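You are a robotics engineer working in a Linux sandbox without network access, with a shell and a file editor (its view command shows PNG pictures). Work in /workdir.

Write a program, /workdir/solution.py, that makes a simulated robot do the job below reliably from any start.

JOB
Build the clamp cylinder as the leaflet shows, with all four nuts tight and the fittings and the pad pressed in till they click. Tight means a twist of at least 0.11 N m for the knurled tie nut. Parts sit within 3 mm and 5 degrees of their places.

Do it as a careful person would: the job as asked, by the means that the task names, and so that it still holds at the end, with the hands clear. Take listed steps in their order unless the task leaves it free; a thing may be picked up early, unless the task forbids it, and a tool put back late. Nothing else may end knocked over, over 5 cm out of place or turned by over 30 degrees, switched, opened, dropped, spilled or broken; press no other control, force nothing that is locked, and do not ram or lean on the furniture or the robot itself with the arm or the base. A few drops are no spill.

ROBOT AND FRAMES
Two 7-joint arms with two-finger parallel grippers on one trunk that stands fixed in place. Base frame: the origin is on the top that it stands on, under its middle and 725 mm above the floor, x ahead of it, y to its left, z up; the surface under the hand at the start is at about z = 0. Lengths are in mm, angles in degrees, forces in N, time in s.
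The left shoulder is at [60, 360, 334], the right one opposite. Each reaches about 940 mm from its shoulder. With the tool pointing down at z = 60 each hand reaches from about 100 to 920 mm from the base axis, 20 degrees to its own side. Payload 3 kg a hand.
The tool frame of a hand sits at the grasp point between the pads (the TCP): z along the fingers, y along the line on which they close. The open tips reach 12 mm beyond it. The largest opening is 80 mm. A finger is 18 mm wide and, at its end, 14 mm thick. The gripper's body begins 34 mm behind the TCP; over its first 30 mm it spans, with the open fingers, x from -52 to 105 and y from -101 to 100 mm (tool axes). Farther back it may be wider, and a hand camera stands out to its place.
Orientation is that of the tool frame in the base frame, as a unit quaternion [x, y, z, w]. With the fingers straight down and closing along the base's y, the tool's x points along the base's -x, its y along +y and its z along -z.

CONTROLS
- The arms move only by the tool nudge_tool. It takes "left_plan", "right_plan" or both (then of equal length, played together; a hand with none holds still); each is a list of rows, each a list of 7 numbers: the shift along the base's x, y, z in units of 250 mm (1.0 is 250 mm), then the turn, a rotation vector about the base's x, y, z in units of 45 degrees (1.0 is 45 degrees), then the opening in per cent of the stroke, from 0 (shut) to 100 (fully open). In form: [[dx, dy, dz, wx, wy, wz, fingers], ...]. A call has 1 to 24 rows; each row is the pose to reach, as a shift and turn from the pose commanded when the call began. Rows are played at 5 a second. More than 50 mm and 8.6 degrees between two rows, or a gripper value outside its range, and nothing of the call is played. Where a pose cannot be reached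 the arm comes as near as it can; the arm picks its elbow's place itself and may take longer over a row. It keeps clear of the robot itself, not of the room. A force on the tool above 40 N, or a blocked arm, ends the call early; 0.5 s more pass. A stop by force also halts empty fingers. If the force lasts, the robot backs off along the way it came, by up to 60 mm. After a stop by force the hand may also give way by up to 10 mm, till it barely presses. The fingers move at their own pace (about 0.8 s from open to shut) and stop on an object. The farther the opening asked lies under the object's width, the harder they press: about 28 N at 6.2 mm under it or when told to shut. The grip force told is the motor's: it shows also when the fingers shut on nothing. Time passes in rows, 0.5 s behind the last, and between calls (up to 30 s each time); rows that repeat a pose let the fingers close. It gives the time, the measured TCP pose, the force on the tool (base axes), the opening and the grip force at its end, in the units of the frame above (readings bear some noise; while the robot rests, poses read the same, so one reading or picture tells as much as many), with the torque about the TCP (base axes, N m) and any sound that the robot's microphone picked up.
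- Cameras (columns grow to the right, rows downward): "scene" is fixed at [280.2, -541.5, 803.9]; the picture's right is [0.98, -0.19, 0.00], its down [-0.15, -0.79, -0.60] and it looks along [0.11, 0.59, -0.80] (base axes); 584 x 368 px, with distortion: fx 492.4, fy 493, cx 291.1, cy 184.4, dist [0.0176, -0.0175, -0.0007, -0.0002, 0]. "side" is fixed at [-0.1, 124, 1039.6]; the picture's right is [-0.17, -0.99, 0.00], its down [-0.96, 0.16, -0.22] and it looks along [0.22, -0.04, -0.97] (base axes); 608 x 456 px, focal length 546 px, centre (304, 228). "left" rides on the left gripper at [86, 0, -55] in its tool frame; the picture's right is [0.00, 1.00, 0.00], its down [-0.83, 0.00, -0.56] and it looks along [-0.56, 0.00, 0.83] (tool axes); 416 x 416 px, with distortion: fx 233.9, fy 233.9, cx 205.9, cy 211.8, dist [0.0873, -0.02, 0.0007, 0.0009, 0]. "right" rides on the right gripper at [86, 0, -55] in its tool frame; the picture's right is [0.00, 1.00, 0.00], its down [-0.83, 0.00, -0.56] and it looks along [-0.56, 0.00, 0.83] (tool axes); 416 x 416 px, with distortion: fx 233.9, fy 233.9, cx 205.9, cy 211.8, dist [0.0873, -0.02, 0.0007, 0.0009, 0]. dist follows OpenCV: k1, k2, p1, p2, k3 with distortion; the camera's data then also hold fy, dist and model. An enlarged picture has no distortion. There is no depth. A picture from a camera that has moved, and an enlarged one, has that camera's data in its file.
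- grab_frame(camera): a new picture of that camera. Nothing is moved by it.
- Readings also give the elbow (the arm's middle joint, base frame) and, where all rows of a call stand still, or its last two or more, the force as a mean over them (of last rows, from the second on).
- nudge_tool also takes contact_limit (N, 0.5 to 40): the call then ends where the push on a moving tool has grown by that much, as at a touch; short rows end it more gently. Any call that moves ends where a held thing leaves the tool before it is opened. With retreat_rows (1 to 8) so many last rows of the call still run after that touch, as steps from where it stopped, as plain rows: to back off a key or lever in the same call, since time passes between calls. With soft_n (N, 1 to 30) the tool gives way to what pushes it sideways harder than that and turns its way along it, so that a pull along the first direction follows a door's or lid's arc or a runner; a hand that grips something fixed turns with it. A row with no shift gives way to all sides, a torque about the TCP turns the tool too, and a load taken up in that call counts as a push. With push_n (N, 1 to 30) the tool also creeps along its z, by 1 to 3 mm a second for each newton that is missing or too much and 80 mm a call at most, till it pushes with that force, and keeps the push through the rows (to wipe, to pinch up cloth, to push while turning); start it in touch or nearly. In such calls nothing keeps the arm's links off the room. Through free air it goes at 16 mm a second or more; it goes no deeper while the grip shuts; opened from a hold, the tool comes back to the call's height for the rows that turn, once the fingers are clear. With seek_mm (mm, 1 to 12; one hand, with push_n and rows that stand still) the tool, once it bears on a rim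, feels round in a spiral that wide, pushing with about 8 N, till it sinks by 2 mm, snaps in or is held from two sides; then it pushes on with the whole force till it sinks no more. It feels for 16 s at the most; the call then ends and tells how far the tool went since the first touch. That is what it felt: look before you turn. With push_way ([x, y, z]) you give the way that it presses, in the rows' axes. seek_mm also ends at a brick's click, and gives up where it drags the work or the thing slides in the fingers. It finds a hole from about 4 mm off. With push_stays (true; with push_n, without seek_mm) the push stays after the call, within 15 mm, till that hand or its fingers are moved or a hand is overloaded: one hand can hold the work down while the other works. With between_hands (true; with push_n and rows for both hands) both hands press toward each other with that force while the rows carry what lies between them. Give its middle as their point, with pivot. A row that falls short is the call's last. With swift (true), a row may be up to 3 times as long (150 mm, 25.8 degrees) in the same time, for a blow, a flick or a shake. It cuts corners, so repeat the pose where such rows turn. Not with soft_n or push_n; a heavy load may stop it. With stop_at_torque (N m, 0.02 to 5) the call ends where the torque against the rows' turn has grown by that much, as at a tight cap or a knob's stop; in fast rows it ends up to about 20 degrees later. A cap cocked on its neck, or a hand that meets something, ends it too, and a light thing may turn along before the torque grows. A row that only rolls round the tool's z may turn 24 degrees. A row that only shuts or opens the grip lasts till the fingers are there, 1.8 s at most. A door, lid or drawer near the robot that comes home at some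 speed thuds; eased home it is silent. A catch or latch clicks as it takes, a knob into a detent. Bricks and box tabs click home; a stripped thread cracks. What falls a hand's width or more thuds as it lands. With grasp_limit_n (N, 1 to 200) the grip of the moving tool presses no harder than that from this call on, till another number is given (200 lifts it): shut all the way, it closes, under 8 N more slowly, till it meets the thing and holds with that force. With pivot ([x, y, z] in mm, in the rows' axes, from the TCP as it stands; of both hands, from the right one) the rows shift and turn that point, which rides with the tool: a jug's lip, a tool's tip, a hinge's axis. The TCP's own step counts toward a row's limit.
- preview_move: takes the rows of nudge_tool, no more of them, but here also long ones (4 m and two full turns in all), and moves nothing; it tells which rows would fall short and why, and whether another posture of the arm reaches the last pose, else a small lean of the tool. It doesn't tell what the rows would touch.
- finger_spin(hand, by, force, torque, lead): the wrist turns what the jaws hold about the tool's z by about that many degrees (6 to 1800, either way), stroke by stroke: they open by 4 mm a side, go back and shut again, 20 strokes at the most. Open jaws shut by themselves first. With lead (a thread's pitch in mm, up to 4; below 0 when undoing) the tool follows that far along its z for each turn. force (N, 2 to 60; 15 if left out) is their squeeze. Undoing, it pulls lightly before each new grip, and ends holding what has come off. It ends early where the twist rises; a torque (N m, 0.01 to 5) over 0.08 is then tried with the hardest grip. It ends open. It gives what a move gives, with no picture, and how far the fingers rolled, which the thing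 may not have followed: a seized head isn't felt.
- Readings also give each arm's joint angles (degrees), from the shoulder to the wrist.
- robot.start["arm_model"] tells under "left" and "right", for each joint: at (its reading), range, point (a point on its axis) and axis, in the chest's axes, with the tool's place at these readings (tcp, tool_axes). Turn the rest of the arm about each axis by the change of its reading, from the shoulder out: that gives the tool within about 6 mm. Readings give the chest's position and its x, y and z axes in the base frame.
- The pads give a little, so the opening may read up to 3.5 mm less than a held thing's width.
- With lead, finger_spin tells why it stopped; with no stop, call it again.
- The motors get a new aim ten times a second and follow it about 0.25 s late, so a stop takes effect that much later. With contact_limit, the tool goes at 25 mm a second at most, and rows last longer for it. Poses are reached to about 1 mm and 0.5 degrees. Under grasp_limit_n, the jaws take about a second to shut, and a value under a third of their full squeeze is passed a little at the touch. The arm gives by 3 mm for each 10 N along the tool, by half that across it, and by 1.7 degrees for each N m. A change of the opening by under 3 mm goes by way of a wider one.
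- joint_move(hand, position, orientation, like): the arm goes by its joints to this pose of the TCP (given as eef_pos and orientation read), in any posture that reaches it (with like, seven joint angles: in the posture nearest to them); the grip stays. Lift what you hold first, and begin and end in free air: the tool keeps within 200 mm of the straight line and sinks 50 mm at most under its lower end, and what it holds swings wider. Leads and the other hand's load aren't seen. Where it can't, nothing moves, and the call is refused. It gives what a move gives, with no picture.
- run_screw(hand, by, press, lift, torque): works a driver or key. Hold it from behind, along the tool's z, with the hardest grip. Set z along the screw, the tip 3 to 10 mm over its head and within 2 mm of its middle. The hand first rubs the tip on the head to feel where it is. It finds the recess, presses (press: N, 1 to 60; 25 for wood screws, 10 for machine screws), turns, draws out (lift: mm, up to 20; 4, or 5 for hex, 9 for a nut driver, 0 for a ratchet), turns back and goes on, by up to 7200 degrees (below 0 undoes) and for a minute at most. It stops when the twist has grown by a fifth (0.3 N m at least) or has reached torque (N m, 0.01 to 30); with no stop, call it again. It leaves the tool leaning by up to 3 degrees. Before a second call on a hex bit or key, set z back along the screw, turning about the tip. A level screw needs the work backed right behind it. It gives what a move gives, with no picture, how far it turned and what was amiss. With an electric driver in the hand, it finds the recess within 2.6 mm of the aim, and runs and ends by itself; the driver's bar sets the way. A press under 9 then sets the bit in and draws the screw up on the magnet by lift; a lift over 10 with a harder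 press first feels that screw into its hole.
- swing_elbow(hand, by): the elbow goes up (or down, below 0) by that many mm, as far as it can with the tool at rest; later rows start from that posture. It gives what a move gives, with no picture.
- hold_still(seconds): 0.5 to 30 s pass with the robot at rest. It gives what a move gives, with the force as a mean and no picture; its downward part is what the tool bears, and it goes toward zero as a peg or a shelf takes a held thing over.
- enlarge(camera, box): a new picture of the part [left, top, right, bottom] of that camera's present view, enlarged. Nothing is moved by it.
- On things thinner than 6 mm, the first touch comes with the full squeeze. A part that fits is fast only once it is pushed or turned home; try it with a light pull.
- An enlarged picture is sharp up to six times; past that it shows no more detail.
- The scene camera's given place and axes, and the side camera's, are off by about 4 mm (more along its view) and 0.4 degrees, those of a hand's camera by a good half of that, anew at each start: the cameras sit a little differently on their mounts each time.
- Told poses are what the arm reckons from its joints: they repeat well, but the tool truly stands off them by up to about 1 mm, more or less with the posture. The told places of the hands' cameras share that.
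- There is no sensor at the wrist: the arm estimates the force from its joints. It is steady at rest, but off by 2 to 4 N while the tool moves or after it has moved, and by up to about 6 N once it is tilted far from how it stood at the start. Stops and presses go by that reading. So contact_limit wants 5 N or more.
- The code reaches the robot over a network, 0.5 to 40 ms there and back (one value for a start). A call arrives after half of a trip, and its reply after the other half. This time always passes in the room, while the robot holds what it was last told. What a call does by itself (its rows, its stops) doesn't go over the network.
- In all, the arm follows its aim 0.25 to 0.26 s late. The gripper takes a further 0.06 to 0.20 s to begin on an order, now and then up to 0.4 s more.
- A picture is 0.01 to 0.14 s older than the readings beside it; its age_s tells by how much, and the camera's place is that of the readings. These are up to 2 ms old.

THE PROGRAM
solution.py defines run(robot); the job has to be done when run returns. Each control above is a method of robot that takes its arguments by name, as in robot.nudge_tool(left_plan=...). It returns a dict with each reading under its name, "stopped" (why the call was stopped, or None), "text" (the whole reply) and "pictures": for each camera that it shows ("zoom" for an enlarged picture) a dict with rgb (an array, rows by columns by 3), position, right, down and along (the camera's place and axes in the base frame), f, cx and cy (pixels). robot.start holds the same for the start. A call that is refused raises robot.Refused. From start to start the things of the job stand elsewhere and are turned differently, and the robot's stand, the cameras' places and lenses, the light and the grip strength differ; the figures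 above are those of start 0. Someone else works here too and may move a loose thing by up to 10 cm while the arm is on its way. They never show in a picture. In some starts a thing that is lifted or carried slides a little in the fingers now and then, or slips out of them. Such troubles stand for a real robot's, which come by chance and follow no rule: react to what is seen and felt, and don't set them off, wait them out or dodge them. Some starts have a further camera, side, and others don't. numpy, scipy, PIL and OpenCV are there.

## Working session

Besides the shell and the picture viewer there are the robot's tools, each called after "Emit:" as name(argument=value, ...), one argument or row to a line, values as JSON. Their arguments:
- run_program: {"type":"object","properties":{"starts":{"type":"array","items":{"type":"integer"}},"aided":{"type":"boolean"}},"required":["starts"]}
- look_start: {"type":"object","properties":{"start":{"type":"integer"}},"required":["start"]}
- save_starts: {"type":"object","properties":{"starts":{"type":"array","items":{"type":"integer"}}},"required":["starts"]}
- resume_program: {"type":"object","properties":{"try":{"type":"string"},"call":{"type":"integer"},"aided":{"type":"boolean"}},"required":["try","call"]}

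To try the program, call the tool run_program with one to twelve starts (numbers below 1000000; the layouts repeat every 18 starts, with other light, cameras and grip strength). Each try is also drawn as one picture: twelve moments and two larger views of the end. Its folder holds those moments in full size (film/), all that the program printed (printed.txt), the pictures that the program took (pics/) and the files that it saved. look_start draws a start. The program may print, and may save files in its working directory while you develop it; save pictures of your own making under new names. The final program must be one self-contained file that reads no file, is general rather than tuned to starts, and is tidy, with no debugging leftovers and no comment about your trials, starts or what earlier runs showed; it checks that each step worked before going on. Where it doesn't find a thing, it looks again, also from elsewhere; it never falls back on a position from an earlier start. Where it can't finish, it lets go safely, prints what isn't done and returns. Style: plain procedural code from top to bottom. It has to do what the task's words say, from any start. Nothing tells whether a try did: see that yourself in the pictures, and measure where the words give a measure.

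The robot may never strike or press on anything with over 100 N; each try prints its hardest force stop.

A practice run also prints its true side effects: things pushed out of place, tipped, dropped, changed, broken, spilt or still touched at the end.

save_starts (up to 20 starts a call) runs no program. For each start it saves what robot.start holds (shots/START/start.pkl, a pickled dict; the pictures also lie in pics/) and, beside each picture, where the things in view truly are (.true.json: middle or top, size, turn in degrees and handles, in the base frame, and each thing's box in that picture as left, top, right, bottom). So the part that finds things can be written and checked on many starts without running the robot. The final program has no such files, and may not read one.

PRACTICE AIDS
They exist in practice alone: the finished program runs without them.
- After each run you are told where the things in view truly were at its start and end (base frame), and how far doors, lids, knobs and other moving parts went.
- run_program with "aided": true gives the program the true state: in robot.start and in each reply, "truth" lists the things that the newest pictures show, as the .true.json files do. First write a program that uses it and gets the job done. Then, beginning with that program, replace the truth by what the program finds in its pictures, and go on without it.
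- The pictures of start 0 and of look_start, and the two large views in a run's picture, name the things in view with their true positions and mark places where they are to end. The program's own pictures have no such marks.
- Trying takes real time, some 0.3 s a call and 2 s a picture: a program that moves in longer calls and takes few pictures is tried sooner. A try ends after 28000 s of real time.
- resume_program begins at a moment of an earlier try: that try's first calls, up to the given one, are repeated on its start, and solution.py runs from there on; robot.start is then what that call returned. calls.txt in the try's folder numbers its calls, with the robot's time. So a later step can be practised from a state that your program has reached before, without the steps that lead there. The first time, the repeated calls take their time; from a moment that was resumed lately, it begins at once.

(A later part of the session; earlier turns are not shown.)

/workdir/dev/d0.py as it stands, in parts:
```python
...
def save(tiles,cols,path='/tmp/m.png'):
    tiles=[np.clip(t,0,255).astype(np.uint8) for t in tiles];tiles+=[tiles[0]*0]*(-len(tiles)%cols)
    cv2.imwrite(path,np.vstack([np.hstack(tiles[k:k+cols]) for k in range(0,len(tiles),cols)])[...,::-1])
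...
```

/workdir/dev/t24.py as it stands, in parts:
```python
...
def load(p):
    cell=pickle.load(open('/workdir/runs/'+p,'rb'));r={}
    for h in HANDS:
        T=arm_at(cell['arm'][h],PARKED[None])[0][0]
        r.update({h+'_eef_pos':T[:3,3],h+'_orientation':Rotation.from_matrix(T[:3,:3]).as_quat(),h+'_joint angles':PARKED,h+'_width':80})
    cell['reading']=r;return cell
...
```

View /workdir/runs/048_start170/film.png

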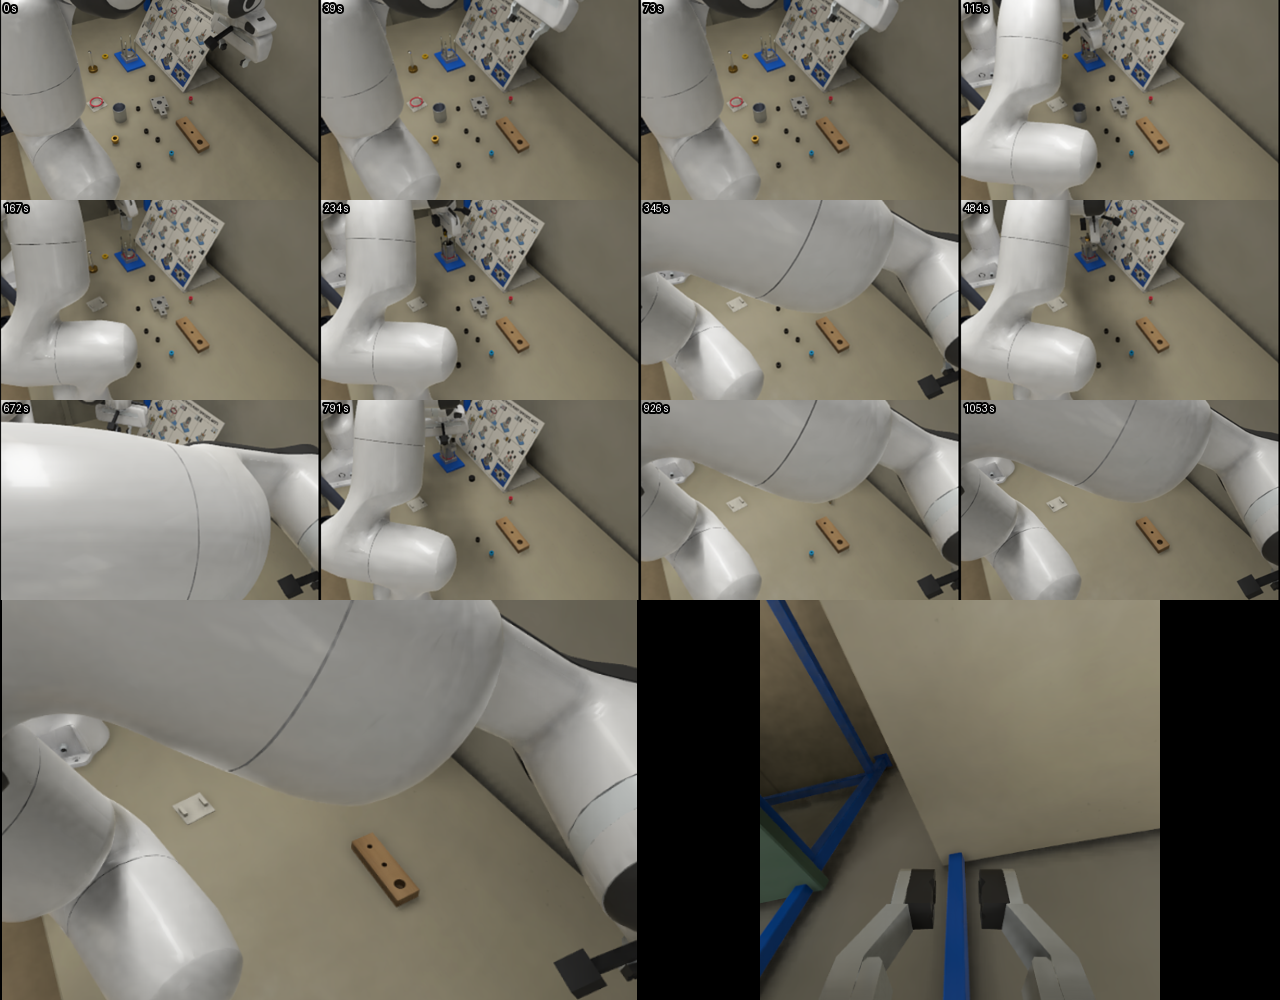

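```bash
cd /workdir && python3 - <<'E'
import glob,json
from PIL import Image,ImageDraw
fs=sorted(glob.glob('runs/048_start156/pics/*.png'),key=lambda f:int(f.split('/')[-1].split('_')[0]))
fs=[f for f in fs if 61<=int(f.split('/')[-1].split('_')[0])<=112][:30]
m=Image.new('RGB',(6*250,5*250))
for i,f in enumerate(fs):
    im=Image.open(f).convert('RGB');im.thumbnail((250,250));j=json.load(open(f[:-3]+'json'))
    ImageDraw.Draw(im).text((2,2),f.split('/')[-1][:3]+' %s %s'%([int(x) for x in j['position']],[round(x,2) for x in j['right'][:2]]),fill='yellow');m.paste(im,(i%6*250,i//6*250))
m.save('/tmp/m.png')
E
sed -n 56,110p runs/048_start156/calls.txt | awk '{printf "%s@%s:%s ",$1,$2,substr($4,1,3)} END{print ""}'; for r in 041_start138 035_start120; do awk '$1>=60 && $1<=99' runs/$r/printed.txt | grep "#\|recog" | cut -c1-150; done
```

```text
56@93.5:nud 57@94.7:nud 58@95.8:nud 59@101.1:nud 60@102.3:nud 61@103.6:nud 62@105.3:nud 63@105.3:enl 64@105.5:enl 65@107.3:enl 66@112.3:nud 67@112.3:enl 68@112.5:enl 69@114.8:enl 70@115.5:enl 71@117.4:nud 72@117.5:enl 73@118.7:nud 74@121.3:nud 75@121.4:enl 76@122.5:nud 77@125.4:nud 78@125.5:enl 79@125.7:enl 80@127.0:nud 81@127.1:enl 82@128.0:nud 83@131.4:nud 84@132.3:nud 85@134.0:nud 86@134.1:enl 87@134.3:enl 88@138.7:nud 89@138.8:enl 90@139.0:enl 91@139.7:enl 92@141.1:enl 93@142.8:nud 94@142.8:enl 95@144.5:nud 96@145.8:nud 97@145.9:enl 98@147.1:nud 99@150.1:nud 100@150.2:enl 101@150.4:enl 102@151.8:nud 103@151.8:enl 104@152.8:nud 105@158.1:nud 106@160.4:nud 107@161.8:nud 108@163.6:nud 109@163.6:enl 110@163.9:enl 
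  71.0    #41 r nudge 15  [430.6, -630.8, 301.2] F [0.3, 0.1, -0.2] w 80.0 0.0 [-12 -14 -22 137  -5  55 -16]  
  73.8    #42 r joint 0  [429.7, -631.7, 300.7] F [1.1, 0.4, -0.9] w 80.0 0.1 [ 36 -35 -67 135 -35  64   6]  
  76.6    #43 l joint 0  [428.5, 631.2, 299.9] F [0.6, -0.3, 0.8] w 80.0 0.1 [-36 -13   0 138   0  54 -21]  
  81.1    #44 l nudge 19  [150.8, -85.7, 193.9] F [0.9, 0.4, 0.9] w 76.9 0.1 [  0   4  76 138   4  50  38]  
  83.9    #45 l joint 0  [150.3, -87.0, 193.6] F [0.4, 0.1, 0.2] w 76.9 0.1 [ 60   1  16 138  10  50  34]  
  85.9    #49 l nudge 5  [150.7, -84.8, 140.0] F [-0.9, 0.8, 1.7] w 76.9 0.1 [ 60   7  16 139   8  42  34]  
  88.0    #51 l nudge 6 {'contact_limit': 8} [150.5, -85.0, 113.8] F [0.2, 0.6, 0.8] w 76.9 0.1 [ 60  11  15 140   7  38  35]  
  89.6    #52 l nudge 2  [150.8, -84.5, 113.8] F [1.2, 5.7, 1.6] w 64.8 38.5 [ 60  11  15 140   7  38  35]  
  90.7    #53 l nudge 3  [150.0, -84.5, 114.0] F [-0.1, 1.5, -13.8] w 64.8 39.5 [ 60  11  16 140   7  38  35]  
  96.0    #54 l nudge 24  [200.5, -80.9, 114.0] F [-0.3, 1.0, -14.4] w 64.8 38.8 [ 60   9  11 146  24  21  89]  
  97.1    #55 l nudge 3  [200.4, -80.9, 113.9] F [-1.7, -0.5, -0.2] w 64.8 38.2 [ 60   9  11 146  25  21  89]  
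  98.0    #56 l nudge 1  [200.5, -80.9, 114.0] F [-0.3, 1.5, 0.3] w 76.9 0.1 [ 60   9  11 146  25  21  89]  
  68.5    #43 r nudge 15  [430.1, -630.9, 301.0] F [0.0, -1.8, -0.9] w 80.0 0.0 [-12 -14 -22 137  -5  55 -16]  
  71.3    #44 r joint 0  [429.5, -630.8, 300.3] F [0.2, -0.9, -0.7] w 80.0 0.2 [ 36 -35 -66 136 -36  64   6]  
  74.1    #45 l joint 0  [429.5, 632.0, 300.2] F [-0.5, 0.4, -1.3] w 80.0 0.0 [-35 -12   0 137   0  55 -21]  
  78.7    #46 l nudge 19  [152.5, -85.3, 194.6] F [2.3, -0.2, -2.1] w 77.0 0.1 [ 10  13  63 131   4  61  38]  
  81.2    #47 l joint 0  [152.8, -85.6, 194.5] F [0.8, 0.9, -2.6] w 77.0 0.0 [ 72   6   0 131  16  63  28]  
  83.2    #51 l nudge 5  [152.2, -85.3, 139.8] F [-1.0, 2.2, -2.1] w 77.0 0.0 [ 71  12   1 132  17  56  26]  
  85.3    #53 l nudge 6 {'contact_limit': 8} [152.4, -84.3, 114.7] F [0.2, 2.1, -0.6] w 77.0 0.1 [ 71  15   2 132  18  52  25]  
  86.6    #54 l nudge 2  [152.1, -84.7, 114.7] F [0.9, -0.6, -1.1] w 64.7 31.7 [ 71  15   2 132  18  52  25]  
  87.8    #55 l nudge 3  [151.1, -82.4, 114.9] F [-0.2, 0.7, -13.5] w 64.7 31.0 [ 71  15   2 132  18  52  25]  
  93.1    #56 l nudge 24  [200.5, -98.1, 116.1] F [0.4, -0.3, -13.2] w 64.7 30.9 [ 74  10   1 144  69  14  75]  
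  94.2    #57 l nudge 3  [201.0, -97.9, 114.9] F [2.6, -0.2, 0.9] w 64.7 31.4 [ 74  11   1 144  70  15  74]  
  96.1    #58 l nudge 1  [201.0, -97.9, 114.9] F [0.1, 0.7, 0.6] w 76.8 0.0 [ 74  11   1 144  70  15  74]  
  97.8    #59 l nudge 6  [200.4, -97.1, 184.3] F [0.3, 3.7, -1.0] w 76.8 0.1 [ 74   0   0 148  49  20  94]  
  97.8   recognise v40 ['foot'] [0] -> ('foot', 0.77, '[200.6 -99.1   0. ] h110 l0') (5.5s)
```

View /tmp/m.png

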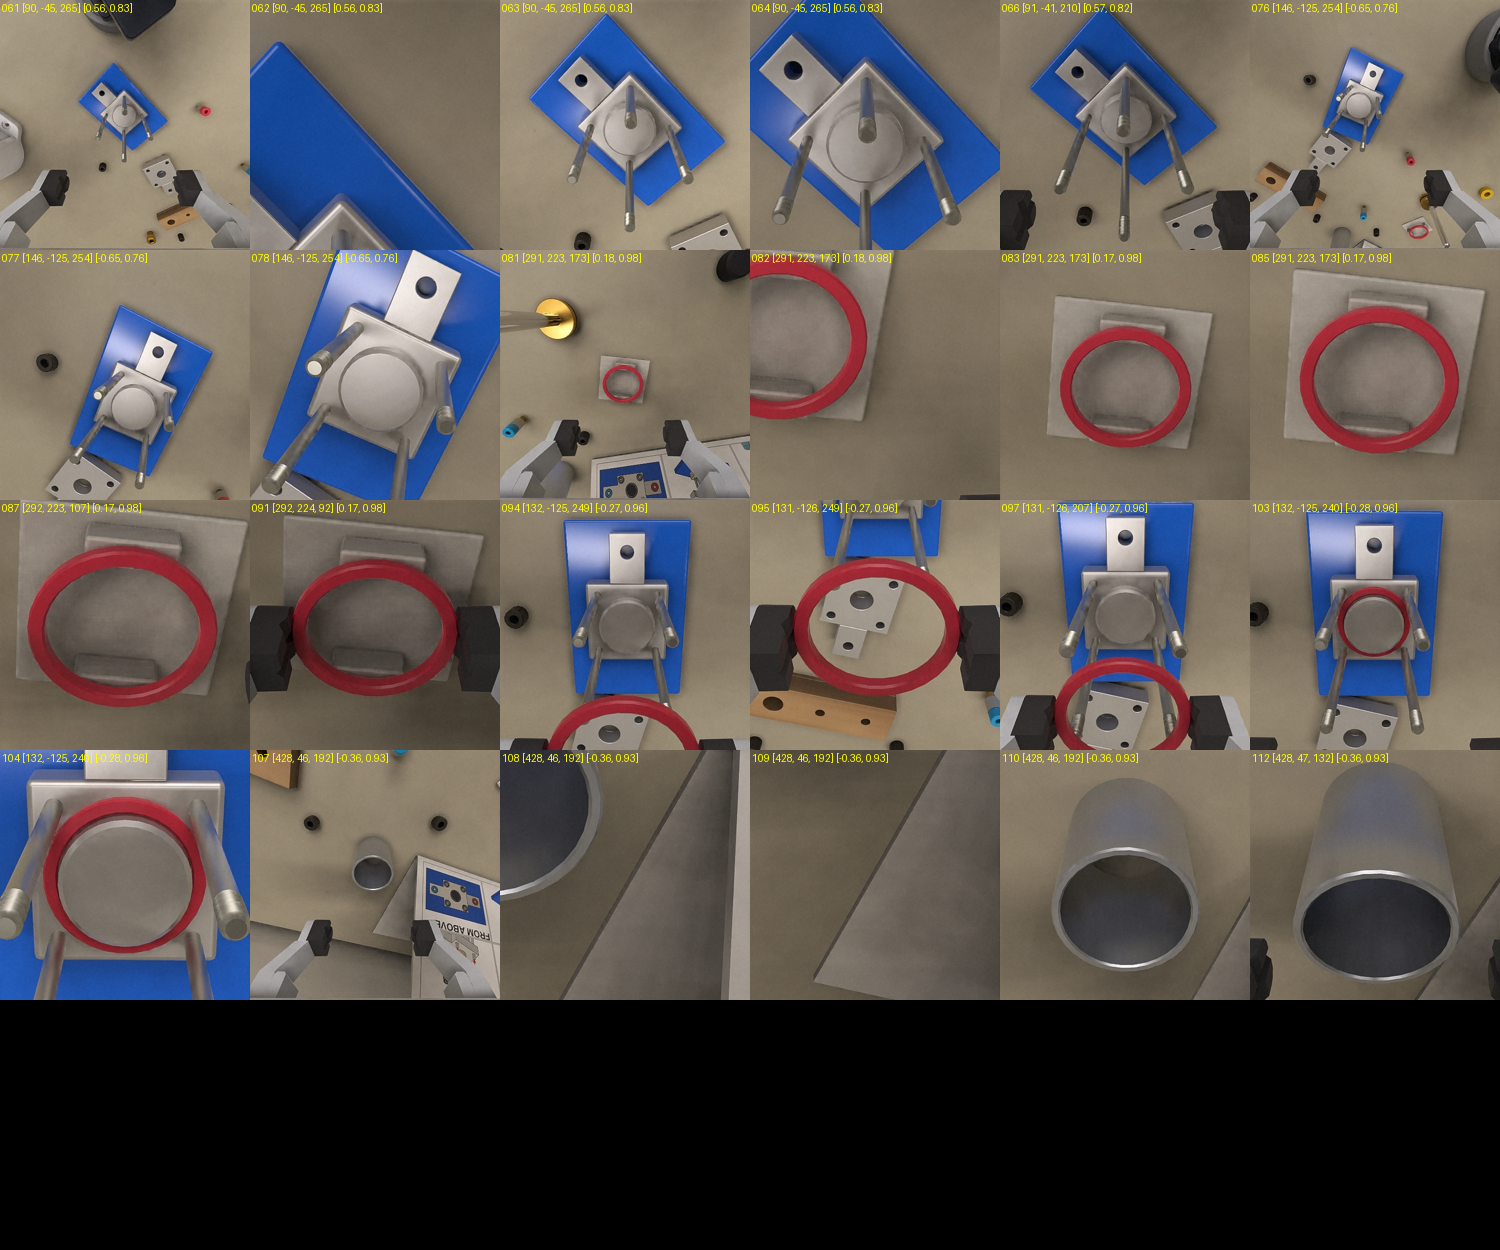

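```bash
cd /workdir; wc -l src/*; cat src/70_assembly.py
```

```text
  258 src/10_shapes.py
   59 src/20_robot.py
   49 src/25_arm.py
  217 src/30_vision.py
  305 src/40_finding.py
  218 src/50_moving.py
  167 src/60_grasping.py
   59 src/62_searching.py
  187 src/65_taking.py
  516 src/70_assembly.py
 2035 total
# ---------------------------------------------------------------- the leaflet's steps

def leaflet_step(kind, at, entry, guide, slack, let_go=None, clicks=False):
    """A part and its seat on the foot.

    It first meets its guide at the height entry. Within slack of its seat nothing is left on which it could catch.
    """
    return {"kind": kind, "at": np.array(at, float), "entry": entry, "guide": guide, "slack": slack,
            "let go": let_go or at[2], "clicks": clicks}


STACK = [leaflet_step("gasket", (0, 0, 30), 119, "foot", 3, let_go=95),
         leaflet_step("barrel", (0, 0, 34), 119, "foot", 2.2),
         leaflet_step("piston", (0, 0, 40), 119, "barrel", 8),
         leaflet_step("buffer ring", (0, 0, 56), 140, "piston", 3, let_go=115),
         leaflet_step("head", (0, 0, 90), 140, "foot", 1.8),
         leaflet_step("bush", (0, 0, 98), 140, "piston", 5)]
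NUTS = [leaflet_step("nut", (*rod, 116), 119, "foot", 1.1) for rod in TIE_RODS]
CLICKED = [leaflet_step("red fitting", (-PORT, 0, 20), 30, "foot", 6, clicks=True),
           leaflet_step("blue fitting", (PORT, 0, 100), 110, "head", 6, clicks=True),
           leaflet_step("pad", (0, 0, 130), 140, "piston", 6, clicks=True)]
STEPS = STACK + NUTS + CLICKED
HEAD_TOP = 110.0
ENOUGH_OF_FOOT = 0.45
DOWN = [0, 0, -1]


def locate_foot(cell, hand, views, reach):
    """Adds a picture of the foot to views and brings the foot's pose up to date."""
    foot, shape, freedom = find(cell, "foot"), shape_of(cell, "foot"), (20, 20, 1, 0, 0, 20)
    view = look_at(cell, hand, apply(foot["pose"], corners(shape)), reach)
    covers = view["hand"] + view["load"]
    fits = [fit_shape(view, shape, foot["pose"], reach, freedom, covers)]
    if fits[0][1] < CLEARLY_SEEN:
        guesses = search_pose(view, shape, [foot["pose"] @ turn(z=yaw) for yaw in range(-8, 9, 2)], reach, covers)
        fits.append(fit_shape(view, shape, guesses[0][0], 2, freedom, covers))
    pose, borne_out = max(fits, key=lambda fit: fit[1])
    framed = in_frame(view, project(view, outline(shape, pose, eye_of(view))[:, :3])).mean()
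    if borne_out < WELL_SEEN * np.clip(framed + 0.25, 0.7, 0.92):
        forget(cell, foot)
        scan(cell, hand, pose[:3, 3])
        raise Setback("the foot is no longer where it was seen")
    views.append(view)
    foot["pose"] = fit_in_views(views, shape, pose, (3, 3, 2, 0, 0, 2))
    return foot["pose"]


def foot_in_sight(cell, hand, tool):
    """The share of the foot's edges that, at a tool pose, the hand's camera sees past the held part."""
    held, view = cell["held"][hand], whole_view(cell, hand, tool)
    points = outline(shape_of(cell, "foot"), find(cell, "foot")["pose"], eye_of(view))[:, :3]
    covers = [(finger_shape(held["width"]), tool), (SHAPES[held["kind"]], tool @ held["pose"])]
    return np.mean(in_sight(points, eye_of(view), covers) & in_frame(view, project(view, points)))


def vantage_near(cell, hand, tool):
    """A tool pose, or one beside it if the held part hides too much of the foot there."""
    if foot_in_sight(cell, hand, tool) > ENOUGH_OF_FOOT:
        return tool
    beside = [shift(*apply(turn(z=heading(tool) + angle), [aside, 0, 0])) @ tool
              for aside in (70, 110) for angle in range(0, 360, 45)]
    costs = awkwardness(cell, [hand], beside, cell["held"][hand]["width"], surroundings(cell), 15, 0)[hand][0]
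    merits = [foot_in_sight(cell, hand, pose) - (cost + length((pose - tool)[:, 3])) / 300
              for pose, cost in zip(beside, costs)]
    return beside[np.argmax(merits)] if max(merits) > 0 else tool


def line_up(cell, hand, step):
    """Holds the part just over its guide; returns the pose of its seat."""
    kind, held, views = step["kind"], cell["held"][hand], []
    seats = alike(kind, shift(*step["at"]))
    foot = find(cell, "foot")["pose"]
    take_over(cell, hand)
    index = best_goal(cell, hand, [shift(z=step["let go"] - step["at"][2] + 1) @ foot @ pose for pose in seats])
    if index is None:
        raise Setback("the part cannot be set in with this grasp")
    seat, over = seats[index], step["entry"] - step["at"][2]
    vantage = vantage_near(cell, hand, at_height(shift(z=over + 50) @ foot @ seat @ inverse(held["pose"]), 175))
    travel(cell, hand, vantage)
    if foot_in_sight(cell, hand, vantage) > ENOUGH_OF_FOOT:
        foot = locate_foot(cell, hand, views, 15)
    if not check_grip(cell, hand):
        held["tries left"] = 0
        raise Setback("the part has tipped in the fingers")
    come_down(cell, hand, shift(z=over + 8) @ foot @ seat @ inverse(held["pose"]))
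    if foot_in_sight(cell, hand, tool_pose(cell, hand)) > ENOUGH_OF_FOOT:
        foot = locate_foot(cell, hand, views, 3)
    seat = foot @ seat
    for guide in cell["built"]:
        if guide["kind"] == step["guide"]:
            rest = [(SHAPES[part["kind"]], foot @ shift(*part["at"])) for part in cell["built"] if part is not guide]
            meant = foot @ shift(*guide["at"])
            found = fit_in_views(views, SHAPES[guide["kind"]], meant, (0.7, 0.7, 0, 0, 0, 0.7),
                                 rest + [(SHAPES["foot"], foot)])
            seat[:3, 3] = apply(found @ inverse(meant), seat[:3, 3])
    move_to(cell, hand, shift(z=over + 5) @ seat @ inverse(held["pose"]), 5)
    return seat


def height_over(cell, hand, seat):
    return (tool_pose(cell, hand) @ cell["held"][hand]["pose"])[2, 3] - seat[2, 3]


def has_clicked(cell):
    return cell["heard"].rfind("snap") > cell["heard"].rfind("pop")


def lower(cell, hand, seat, height, slack):
    """Lowers the held part to a height over its seat. Where it catches, it is pushed, then felt into its way."""
    aim, stuck = (seat @ inverse(cell["held"][hand]["pose"]))[:2, 3], 0
    for _ in range(9):
        while not stuck and height_over(cell, hand, seat) > height + 1.0 and not has_clicked(cell):
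            before = height_over(cell, hand, seat)
            step = [*aim - tool_pose(cell, hand)[:2, 3], -min(before - height + (height == 0), 70)]
            if nudge(cell, hand, step, 3, contact_limit=6)["stopped"] or height_over(cell, hand, seat) > before - 0.5:
                break
        if has_slipped(cell, hand):
            raise Setback("the part has slipped out of the fingers")
        before = height_over(cell, hand, seat)
        if before < height + slack or has_clicked(cell):
            return
        feeling = ({}, {"seek_mm": 3}, {"seek_mm": 6})[stuck]
        found = play(cell, hand, [np.zeros(3)] * 3, push_n=9, push_way=DOWN, **feeling)["stopped"]
        if found and height_over(cell, hand, seat) < height + slack + 2:
            return
        aim = tool_pose(cell, hand)[:2, 3]
        stuck = 0 if height_over(cell, hand, seat) < before - 1.5 else stuck + 1
        if stuck > 2:
            break
    raise Setback("the part does not go in")


def press_home(cell, hand):
    for push, feeling in ((14, {}), (22, {"seek_mm": 3}), (30, {"seek_mm": 5})):
        if not has_clicked(cell):
            play(cell, hand, [np.zeros(3)] * 5, push_n=push, push_way=DOWN, **feeling)
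    if not has_clicked(cell):
        raise Setback("the part does not click")


def free_fall(cell, hand, step, seat):
    """How far over its seat a part has to be let go, because the hand cannot follow it further."""
    heights = np.arange(step["let go"] - step["at"][2], -0.1, -1.0)
    tools = [shift(z=height) @ seat @ inverse(cell["held"][hand]["pose"]) for height in heights]
    blocked = gaps(hand_shape(width(cell, hand) + 3), tools, surroundings(cell)) < 3.5
    return heights[blocked.argmax()] if blocked.any() else 0.0


def set_in(cell, hand, step):
    """Takes the held part to its seat and lets it go there."""
    seat = line_up(cell, hand, step)
    cell["heard"] = ""
    try:
        lower(cell, hand, seat, free_fall(cell, hand, step, seat), step["slack"])
        if step["clicks"]:
            press_home(cell, hand)
    except Setback:
        nudge(cell, hand, [0, 0, step["entry"] - step["at"][2] + 10 - height_over(cell, hand, seat)], 6)
        raise
    open_fingers(cell, hand, GRIPS[step["kind"]][1] + FINGER_ROOM)
    nudge(cell, hand, [0, 0, max(45, 170 - tool_pose(cell, hand)[2, 3])], 15)


def shows_on_foot(cell, view, kind, pose):
    """How well a picture bears out the newest part at a pose. Black parts show faint edges, so their colour counts too."""
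    shape, covers = SHAPES[kind], view["hand"] + surroundings(dict(cell, built=cell["built"][:-1]))
    if len(outline(shape, pose, eye_of(view), covers)) < 0.3 * len(outline(shape, pose, eye_of(view))):
        return 0.0
    borne_out = fit_shape(view, shape, pose, 1, (1, 1, 0.3, 0, 0, 2), covers)[1]
    if shape[0]["colour"] == "black":
        borne_out += 0.12 if has_its_colour(view, kind, pose) else -0.12
    return borne_out


def check_thread(cell, view, seat):
    """A nut that is upside down misses the thread and slides down its rod. It then counts as a loose part again."""
    on_head = seat @ shift(z=HEAD_TOP - cell["built"][-1]["at"][2])
    if shows_on_foot(cell, view, "nut", on_head) > max(WELL_SEEN, shows_on_foot(cell, view, "nut", seat)) + 0.12:
        cell["built"].pop()
        note(cell, {"kind": "nut", "pose": on_head @ end_for_end("nut"), "support": 1.0})
        raise Setback("the nut has not caught the thread")


def is_seated(cell, hand, step):
    """Whether a picture shows the part in its seat, from where the hand is or else from above."""
    for second_look in (False, True):
        try:
            if second_look:
                hand = look_over(cell, apply(find(cell, "foot")["pose"], step["at"]))
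            seat = locate_foot(cell, hand, [], 8) @ shift(*step["at"])
        except Setback:
            continue
        view = look_at_part(cell, hand, step["kind"], seat, 12)
        if step["kind"] == "nut":
            check_thread(cell, view, seat)
        if shows_on_foot(cell, view, step["kind"], seat) > WELL_SEEN:
            return True
    return False


def fetch(cell, step):
    """Takes up the part for a step, in a grasp that suits its seat."""
    for _ in range(6):
        foot, thing = find(cell, "foot"), find(cell, step["kind"])
        seats = alike(step["kind"], foot["pose"] @ shift(*step["at"][:2], step["let go"]))
        plan = lean(thing["pose"]) < 45 and plan_transfer(cell, thing, seats)
        if plan:
            pick_up(cell, thing, plan)
            return
        make_handy(cell, thing)
    raise Setback("no grasp suits both the part and its seat")


def add_part(cell, step):
    """Fetches a part, unless a hand still holds it, sets it in and looks whether it sits."""
    kind = step["kind"]
    find(cell, "foot")
    for hand, held in cell["held"].items():
        if held and (held["tries left"] == 0 or held["kind"] != kind):
            give_back(cell, hand)
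    if not busy_hand(cell):
        fetch(cell, step)
    hand = busy_hand(cell)
    cell["held"][hand]["tries left"] -= 1
    set_in(cell, hand, step)
    cell["built"].append(dict(step))
    if not is_seated(cell, hand, step):
        part = cell["built"].pop()
        if search(cell, lambda: not is_missing(cell, kind)):
            raise Setback("the part has not stayed in its seat")
        print(f"The {kind} was felt to go in, but could not be made out in its seat.")
        cell["built"].append(part)


# ---------------------------------------------------------------- the nuts

TIGHT, TWIST_NOISE = 0.11, 0.05
CLEAR_OF_NUT, LIGHT_ON_NUT = 20.0, 12.5


def rolled(axis, height, angle):
    """The tool's pose at a height over the head, turned anticlockwise from above by an angle."""
    return axis @ shift(z=-height) @ turn(z=-angle)


def plan_turning(cell, nut):
    """How to turn a nut: the hand, its pose at the nut's bottom in the middle of a stroke, and half a stroke."""
    foot = find(cell, "foot")["pose"]
    spot = apply(foot, [*nut["at"][:2], HEAD_TOP])
    outward = heading(foot) + np.degrees(np.arctan2(nut["at"][1], nut["at"][0]))
    angles, best = np.arange(-46, 47, 11.5), {"cost": np.inf}
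    for slant, facing, hand in itertools.product((0, 3, -3, 6, -6), (180, 0), HANDS):
        away = spot[:2] - cell["arm"][hand]["point"][0, :2]
        leaning = turn(*slant * np.array([away[1], -away[0]]) / length(away))
        axis = shift(*spot) @ shift(z=13) @ leaning @ shift(z=-13) @ pointing_down(outward + facing)
        fixed = 2 * abs(slant) + 4 * (facing == 0) + 3 * is_parked(cell, hand)
        if fixed + 4 > best["cost"]:
            continue
        stroke = [rolled(axis, 24, angle) for angle in angles]
        others = surroundings(cell, find(cell, "foot"))
        costs, postures = awkwardness(cell, [hand], stroke, CLEAR_OF_NUT, others, 4, 50)[hand]
        for i, j in itertools.combinations(range(len(angles)), 2):
            cost = fixed + costs[i:j + 1].max() + 16 * (8 / (j - i) - 1)
            if j - i > 2 and cost < best["cost"] and np.ptp(postures[i:j + 1, 6]) < 180:
                best = {"cost": cost, "hand": hand, "nut": nut, "half": (angles[j] - angles[i]) / 2,
                        "axis": rolled(axis, 0, (angles[i] + angles[j]) / 2), "bias": (angles[i] + angles[j]) / 2}
    return best if "hand" in best else None


def twist(cell, hand):
    """The arm's estimate of the torque against tightening. It has an offset that depends on the posture."""
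    return -float(tool_pose(cell, hand)[:3, 2] @ cell["reading"][hand + "_moment"])


def go_to_nut(cell, nut):
    """Brings open fingers round a nut; returns the plan for turning it."""
    plan = plan_turning(cell, nut)
    if plan is None:
        raise NotDone("no hand can turn a nut where the foot stands")
    hand, views = plan["hand"], []
    take_over(cell, hand)
    cell["opening"][hand] = CLEAR_OF_NUT + 2
    on_foot = inverse(find(cell, "foot")["pose"]) @ plan["axis"]
    travel(cell, hand, rolled(plan["axis"], 74, 0))
    for height, reach in ((40, 15), (24, 3)):
        plan["axis"] = locate_foot(cell, hand, views, reach) @ on_foot
        move_to(cell, hand, rolled(plan["axis"], height, 0), 12)
    plan["idle twists"] = [twist(cell, hand)]
    return plan


def centre_on_nut(cell, plan):
    """Shifts the plan's axis onto the nut, across the camera's view; returns the nut's gap to the head."""
    nut, across = plan["nut"], tool_pose(cell, plan["hand"])[:3, 1]
    plan["idle twists"].append(twist(cell, plan["hand"]))
    pose = shift(*apply(plan["axis"], [0, 0, -13])) @ shift(z=nut["at"][2] - HEAD_TOP - 13)
    view = look_at_part(cell, plan["hand"], "nut", pose, 7)
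    freedom = np.zeros((6, 6))
    freedom[:3, 0], freedom[2, 1] = 3 * across, 3
    found, borne_out = fit_shape(view, SHAPES["nut"], pose, 4, freedom, view["hand"], np.array([across, [0, 0, 1]]))
    if borne_out > 0.8 * WELL_SEEN:
        step = found[:3, 3] - pose[:3, 3]
        plan["axis"] = shift(*step[:2]) @ plan["axis"]
        nut["at"] = nut["at"] + [0, 0, step[2]]
    elif not has_its_colour(view, "nut", pose):
        cell["built"].pop()
        raise Setback("the nut has come off its rod")
    return nut["at"][2] - HEAD_TOP


def roll_through(cell, plan, height, stops, pace=23.5):
    """Centres the hand on the plan's axis, then rolls it to each stop, a pair of an angle and an opening."""
    hand, now = plan["hand"], tool_pose(cell, plan["hand"])
    angle = step_between(plan["axis"], now)[5]
    rows = [row(step_between(now, rolled(plan["axis"], height, angle)), cell["opening"][hand])]
    for goal, opening in stops:
        for angle in np.linspace(angle, goal, int(abs(goal - angle) / pace) + 2)[1:]:
            rows.append(row(step_between(now, rolled(plan["axis"], height, angle)), opening))
    cell["opening"][hand] = stops[-1][1]
    if call(cell, "nudge_tool", **{hand + "_plan": rows})["stopped"]:
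        raise Setback("the hand was stopped while it turned a nut")


def run_down(cell, plan):
    """Turns a nut with a light grip till it is down on the head, looking at it from either end of the stroke."""
    half, seen, turned = plan["half"], [], 0
    back, forth = [(half, CLEAR_OF_NUT)], [(-half, LIGHT_ON_NUT)]
    repeats = (22 // int(2 * half / 23.5 + 1) - 1) // 2
    roll_through(cell, plan, 23, back)
    for count in range(40):
        seen.append(centre_on_nut(cell, plan))
        if count > 3 and turned > 1.15 * 360 * seen[0] and seen[-1] < 2 and sum(seen[-4:-2]) - sum(seen[-2:]) < 0.6:
            return
        if count % 2:
            roll_through(cell, plan, 22.5, (back + forth) * repeats + back)
        else:
            roll_through(cell, plan, 22.5, (forth + back) * repeats + forth + [(-half, CLEAR_OF_NUT)])
        turned += (2 * repeats + 1) * half
    raise Setback("the nut does not go down")


def hard_stroke(cell, plan):
    """One stroke on a nut with the hardest grip; tells whether it has met more than the asked twist."""
    hand, half = plan["hand"], min(plan["half"], 22)
    middle = np.clip(-plan["bias"], half - plan["half"], plan["half"] - half)
    roll_through(cell, plan, 17, [(middle + half, CLEAR_OF_NUT), (middle + half, 0)], 15)
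    counted_from = max(twist(cell, hand), 0)  # the torque stop takes a reading below zero for zero
    growth = max(float(np.mean(plan["idle twists"])) + TIGHT + TWIST_NOISE - counted_from, 0.02)
    stroke = move_to(cell, hand, rolled(plan["axis"], 17, middle - half), stop_at_torque=growth)
    roll_through(cell, plan, 17, [(middle - half, 0), (middle - half, CLEAR_OF_NUT)], 15)
    return bool(stroke["stopped"])


def tighten(cell, plan):
    """Turns a nut in sets of five hard strokes till most strokes of a set have met the asked twist."""
    for _ in range(9):
        for end in (-plan["half"], plan["half"]):
            roll_through(cell, plan, 23, [(end, CLEAR_OF_NUT)])
            centre_on_nut(cell, plan)
        if sum(hard_stroke(cell, plan) for _ in range(5)) > 2:
            break
    else:
        print("A nut is down on the head and turned with the hardest grip, but its twist could not be felt.")
    plan["nut"]["at"] = np.array([*plan["nut"]["at"][:2], HEAD_TOP])
    nudge(cell, plan["hand"], [0, 0, 45], 12)


# ---------------------------------------------------------------- the foot

def is_workable(cell, pose):
    """Whether the hands could do every step with the foot at a pose."""
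    loose = [thing for thing in cell["things"] if thing["kind"] != "foot"]
    foot = {"kind": "foot", "pose": pose, "support": 1.0}
    early = dict(cell, things=loose + [foot], built=STACK)
    late = dict(early, things=[thing for thing in loose if thing["kind"] not in GRIPS] + [foot])
    nearby = [thing for thing in loose if thing["kind"] in GRIPS and length((thing["pose"] - pose)[:2, 3]) < 250]
    return (all(can_be_gripped(late, step["kind"], pose @ shift(*step["at"]), surroundings(late), 3) for step in CLICKED)
            and all(plan_turning(late, nut) for nut in NUTS)
            and all(can_be_gripped(early, thing["kind"], thing["pose"], surroundings(early, thing), 3)
                    for thing in nearby))


def better_places(cell, foot):
    """Poses to which the foot can slide, first those that lie near and leave room round it and before its port."""
    poses = np.array([shift(x, y) @ turn(z=heading(foot["pose"]) + yaw) for x in range(200, 581, 20)
                      for y in range(-240, 341, 20) for yaw in range(-100, 101, 25)])
    fixed = surroundings(dict(cell, things=things_of(cell, "leaflet")))
    spots = poses[:, None, :3, 3] + np.array([[0, 0, 120], [-130, 0, 90]]) @ poses[:, :3, :3].transpose(0, 2, 1)
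    room = np.min([distance_to(shape, at, spots) for shape, at in fixed], axis=0)
    steps = np.array([step_between(foot["pose"], pose) for pose in poses])
    merit = np.minimum(room - [220, 130], 0).sum(axis=1) - 0.4 * length(steps[:, :2]) - 0.4 * abs(steps[:, 5])
    chosen, plate, others = [foot["pose"]], SHAPES["foot"][:1], surroundings(cell, foot)
    for pose in poses[np.argsort(-merit)]:
        if all(length(step_between(other, pose)) > 35 for other in chosen) and gaps(plate, [pose], others)[0] > 15:
            if gaps(plate, straight(foot["pose"], pose, 12), others).min() > 6:
                chosen.append(pose)
                yield pose


def plan_slide(cell, foot, goal):
    """A hand and grasp that can go with the foot all the way to a goal, or None."""
    plan = plan_transfer(cell, foot, [goal])
    if plan:
        hand, tools = plan["hand"], np.array([foot["pose"], *straight(foot["pose"], goal, 15)]) @ plan["hold"]
        cost, postures = awkwardness(cell, [hand], tools, OPEN, surroundings(cell, foot), 2.5, 0)[hand]
        if np.isfinite(cost).all() and abs(np.diff(postures, axis=0)).max() < 25:
            return plan
    return None


def slide_foot(cell, foot, plan):
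    """The foot is too heavy to be carried safely, so the hand just takes its weight and slides it."""
    hand = plan["hand"]
    take_hold(cell, foot, plan)
    step = step_between(tool_pose(cell, hand), plan["goal"] @ inverse(cell["held"][hand]["pose"])) * [1, 1, 0, 0, 0, 1]
    nudge(cell, hand, [0, 0, 5], 2)
    stopped = play(cell, hand, [step * share for share in np.sin(np.linspace(0, np.pi / 2, 24)) ** 2])["stopped"]
    nudge(cell, hand, [0, 0, -5], 2)
    leave_on_table(cell, hand)
    if stopped:
        raise Setback("the foot did not slide all the way")


def place_foot(cell):
    """Leaves the foot where it stands, unless it is too cramped there."""
    foot = find(cell, "foot")
    if not is_workable(cell, foot["pose"]):
        for pose in itertools.islice(better_places(cell, foot), 25):
            plan = is_workable(cell, pose) and plan_slide(cell, foot, pose)
            if plan:
                slide_foot(cell, foot, plan)
                return


# ---------------------------------------------------------------- the job

def get_ready(cell):
    """Lifts both hands over all that stands on the table, checks their cameras and finds the parts."""
    for hand in HANDS:
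        nudge(cell, hand, [0, 0, 390 - tool_pose(cell, hand)[2, 3]], 45)
    lookouts = sorted(LOOKOUTS[:2], key=lambda lookout: abs(tool_pose(cell, lookout[0])[1, 3]))
    for hand, x, y, z, yaw, tilt in lookouts:
        travel(cell, hand, shift(x, y, z) @ pointing_down(yaw, tilt))
        calibrate_camera(cell, hand)
    search(cell, lambda: not any(is_missing(cell, kind) for kind in SHAPES))


def do_step(cell, number):
    if len(cell["built"]) == number:
        add_part(cell, STEPS[number])
    if STEPS[number]["kind"] == "nut":
        plan = go_to_nut(cell, cell["built"][number])
        run_down(cell, plan)
        tighten(cell, plan)


def recover(cell):
    """Opens fingers that hold no part and lifts the hands clear."""
    for hand in HANDS:
        if cell["held"][hand] and has_slipped(cell, hand):
            kind, cell["held"][hand] = cell["held"][hand]["kind"], None
            carried = (tool_pose(cell, hand) - cell["last seen"][kind])[:3, 3]
            cell["last seen"][kind] = shift(*carried / 2) @ cell["last seen"][kind]
        if not cell["held"][hand] and cell["opening"][hand] < CLEAR_OF_NUT:
            open_fingers(cell, hand, max(width(cell, hand) + FINGER_ROOM, CLEAR_OF_NUT))
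        height = tool_pose(cell, hand)[2, 3]
        if height < 165:
            nudge(cell, hand, [0, 0, max(45, 100 - height)], 15)


def keep_trying(cell, tries, action, *arguments):
    """Runs an action, and after a setback again from its beginning."""
    for tries_left in reversed(range(tries)):
        try:
            return action(cell, *arguments)
        except Setback as setback:
            recover(cell)
            if not tries_left:
                raise NotDone(str(setback)) from setback


def stand_back(cell):
    """Sets down what is still held and takes both hands away from the work."""
    hand = busy_hand(cell)
    if hand:
        try:
            give_back(cell, hand)
        except Setback:
            for _ in range(5):
                if nudge(cell, hand, [0, 0, -90], 4, contact_limit=6)["stopped"]:
                    break
            open_fingers(cell, hand, OPEN)
    recover(cell)
    for hand in HANDS:
        take_over(cell, hand)


def run(robot):
    cell = {"robot": robot, "reading": robot.start, "heard": "", "lens": robot.start["pictures"],
            "arm": {hand: read_arm(robot.start, hand) for hand in HANDS},
            "mount": dict.fromkeys(HANDS, CAMERA), "opening": dict.fromkeys(HANDS, OPEN),
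            "held": dict.fromkeys(HANDS), "table colour": {}, "things": [], "last seen": {}, "mistaken": [],
            "built": [], "unreached": []}
    number = 0
    try:
        keep_trying(cell, 3, get_ready)
        with contextlib.suppress(NotDone):
            keep_trying(cell, 4, place_foot)
        for number in range(len(STEPS)):
            keep_trying(cell, 25, do_step, number)
    except (NotDone, Setback) as trouble:
        print(f"Not done: {', '.join(step['kind'] for step in STEPS[number:])} ({trouble}).")
    try:
        stand_back(cell)
    except Setback as trouble:
        print(f"The hands are not parked: {trouble}.")
```

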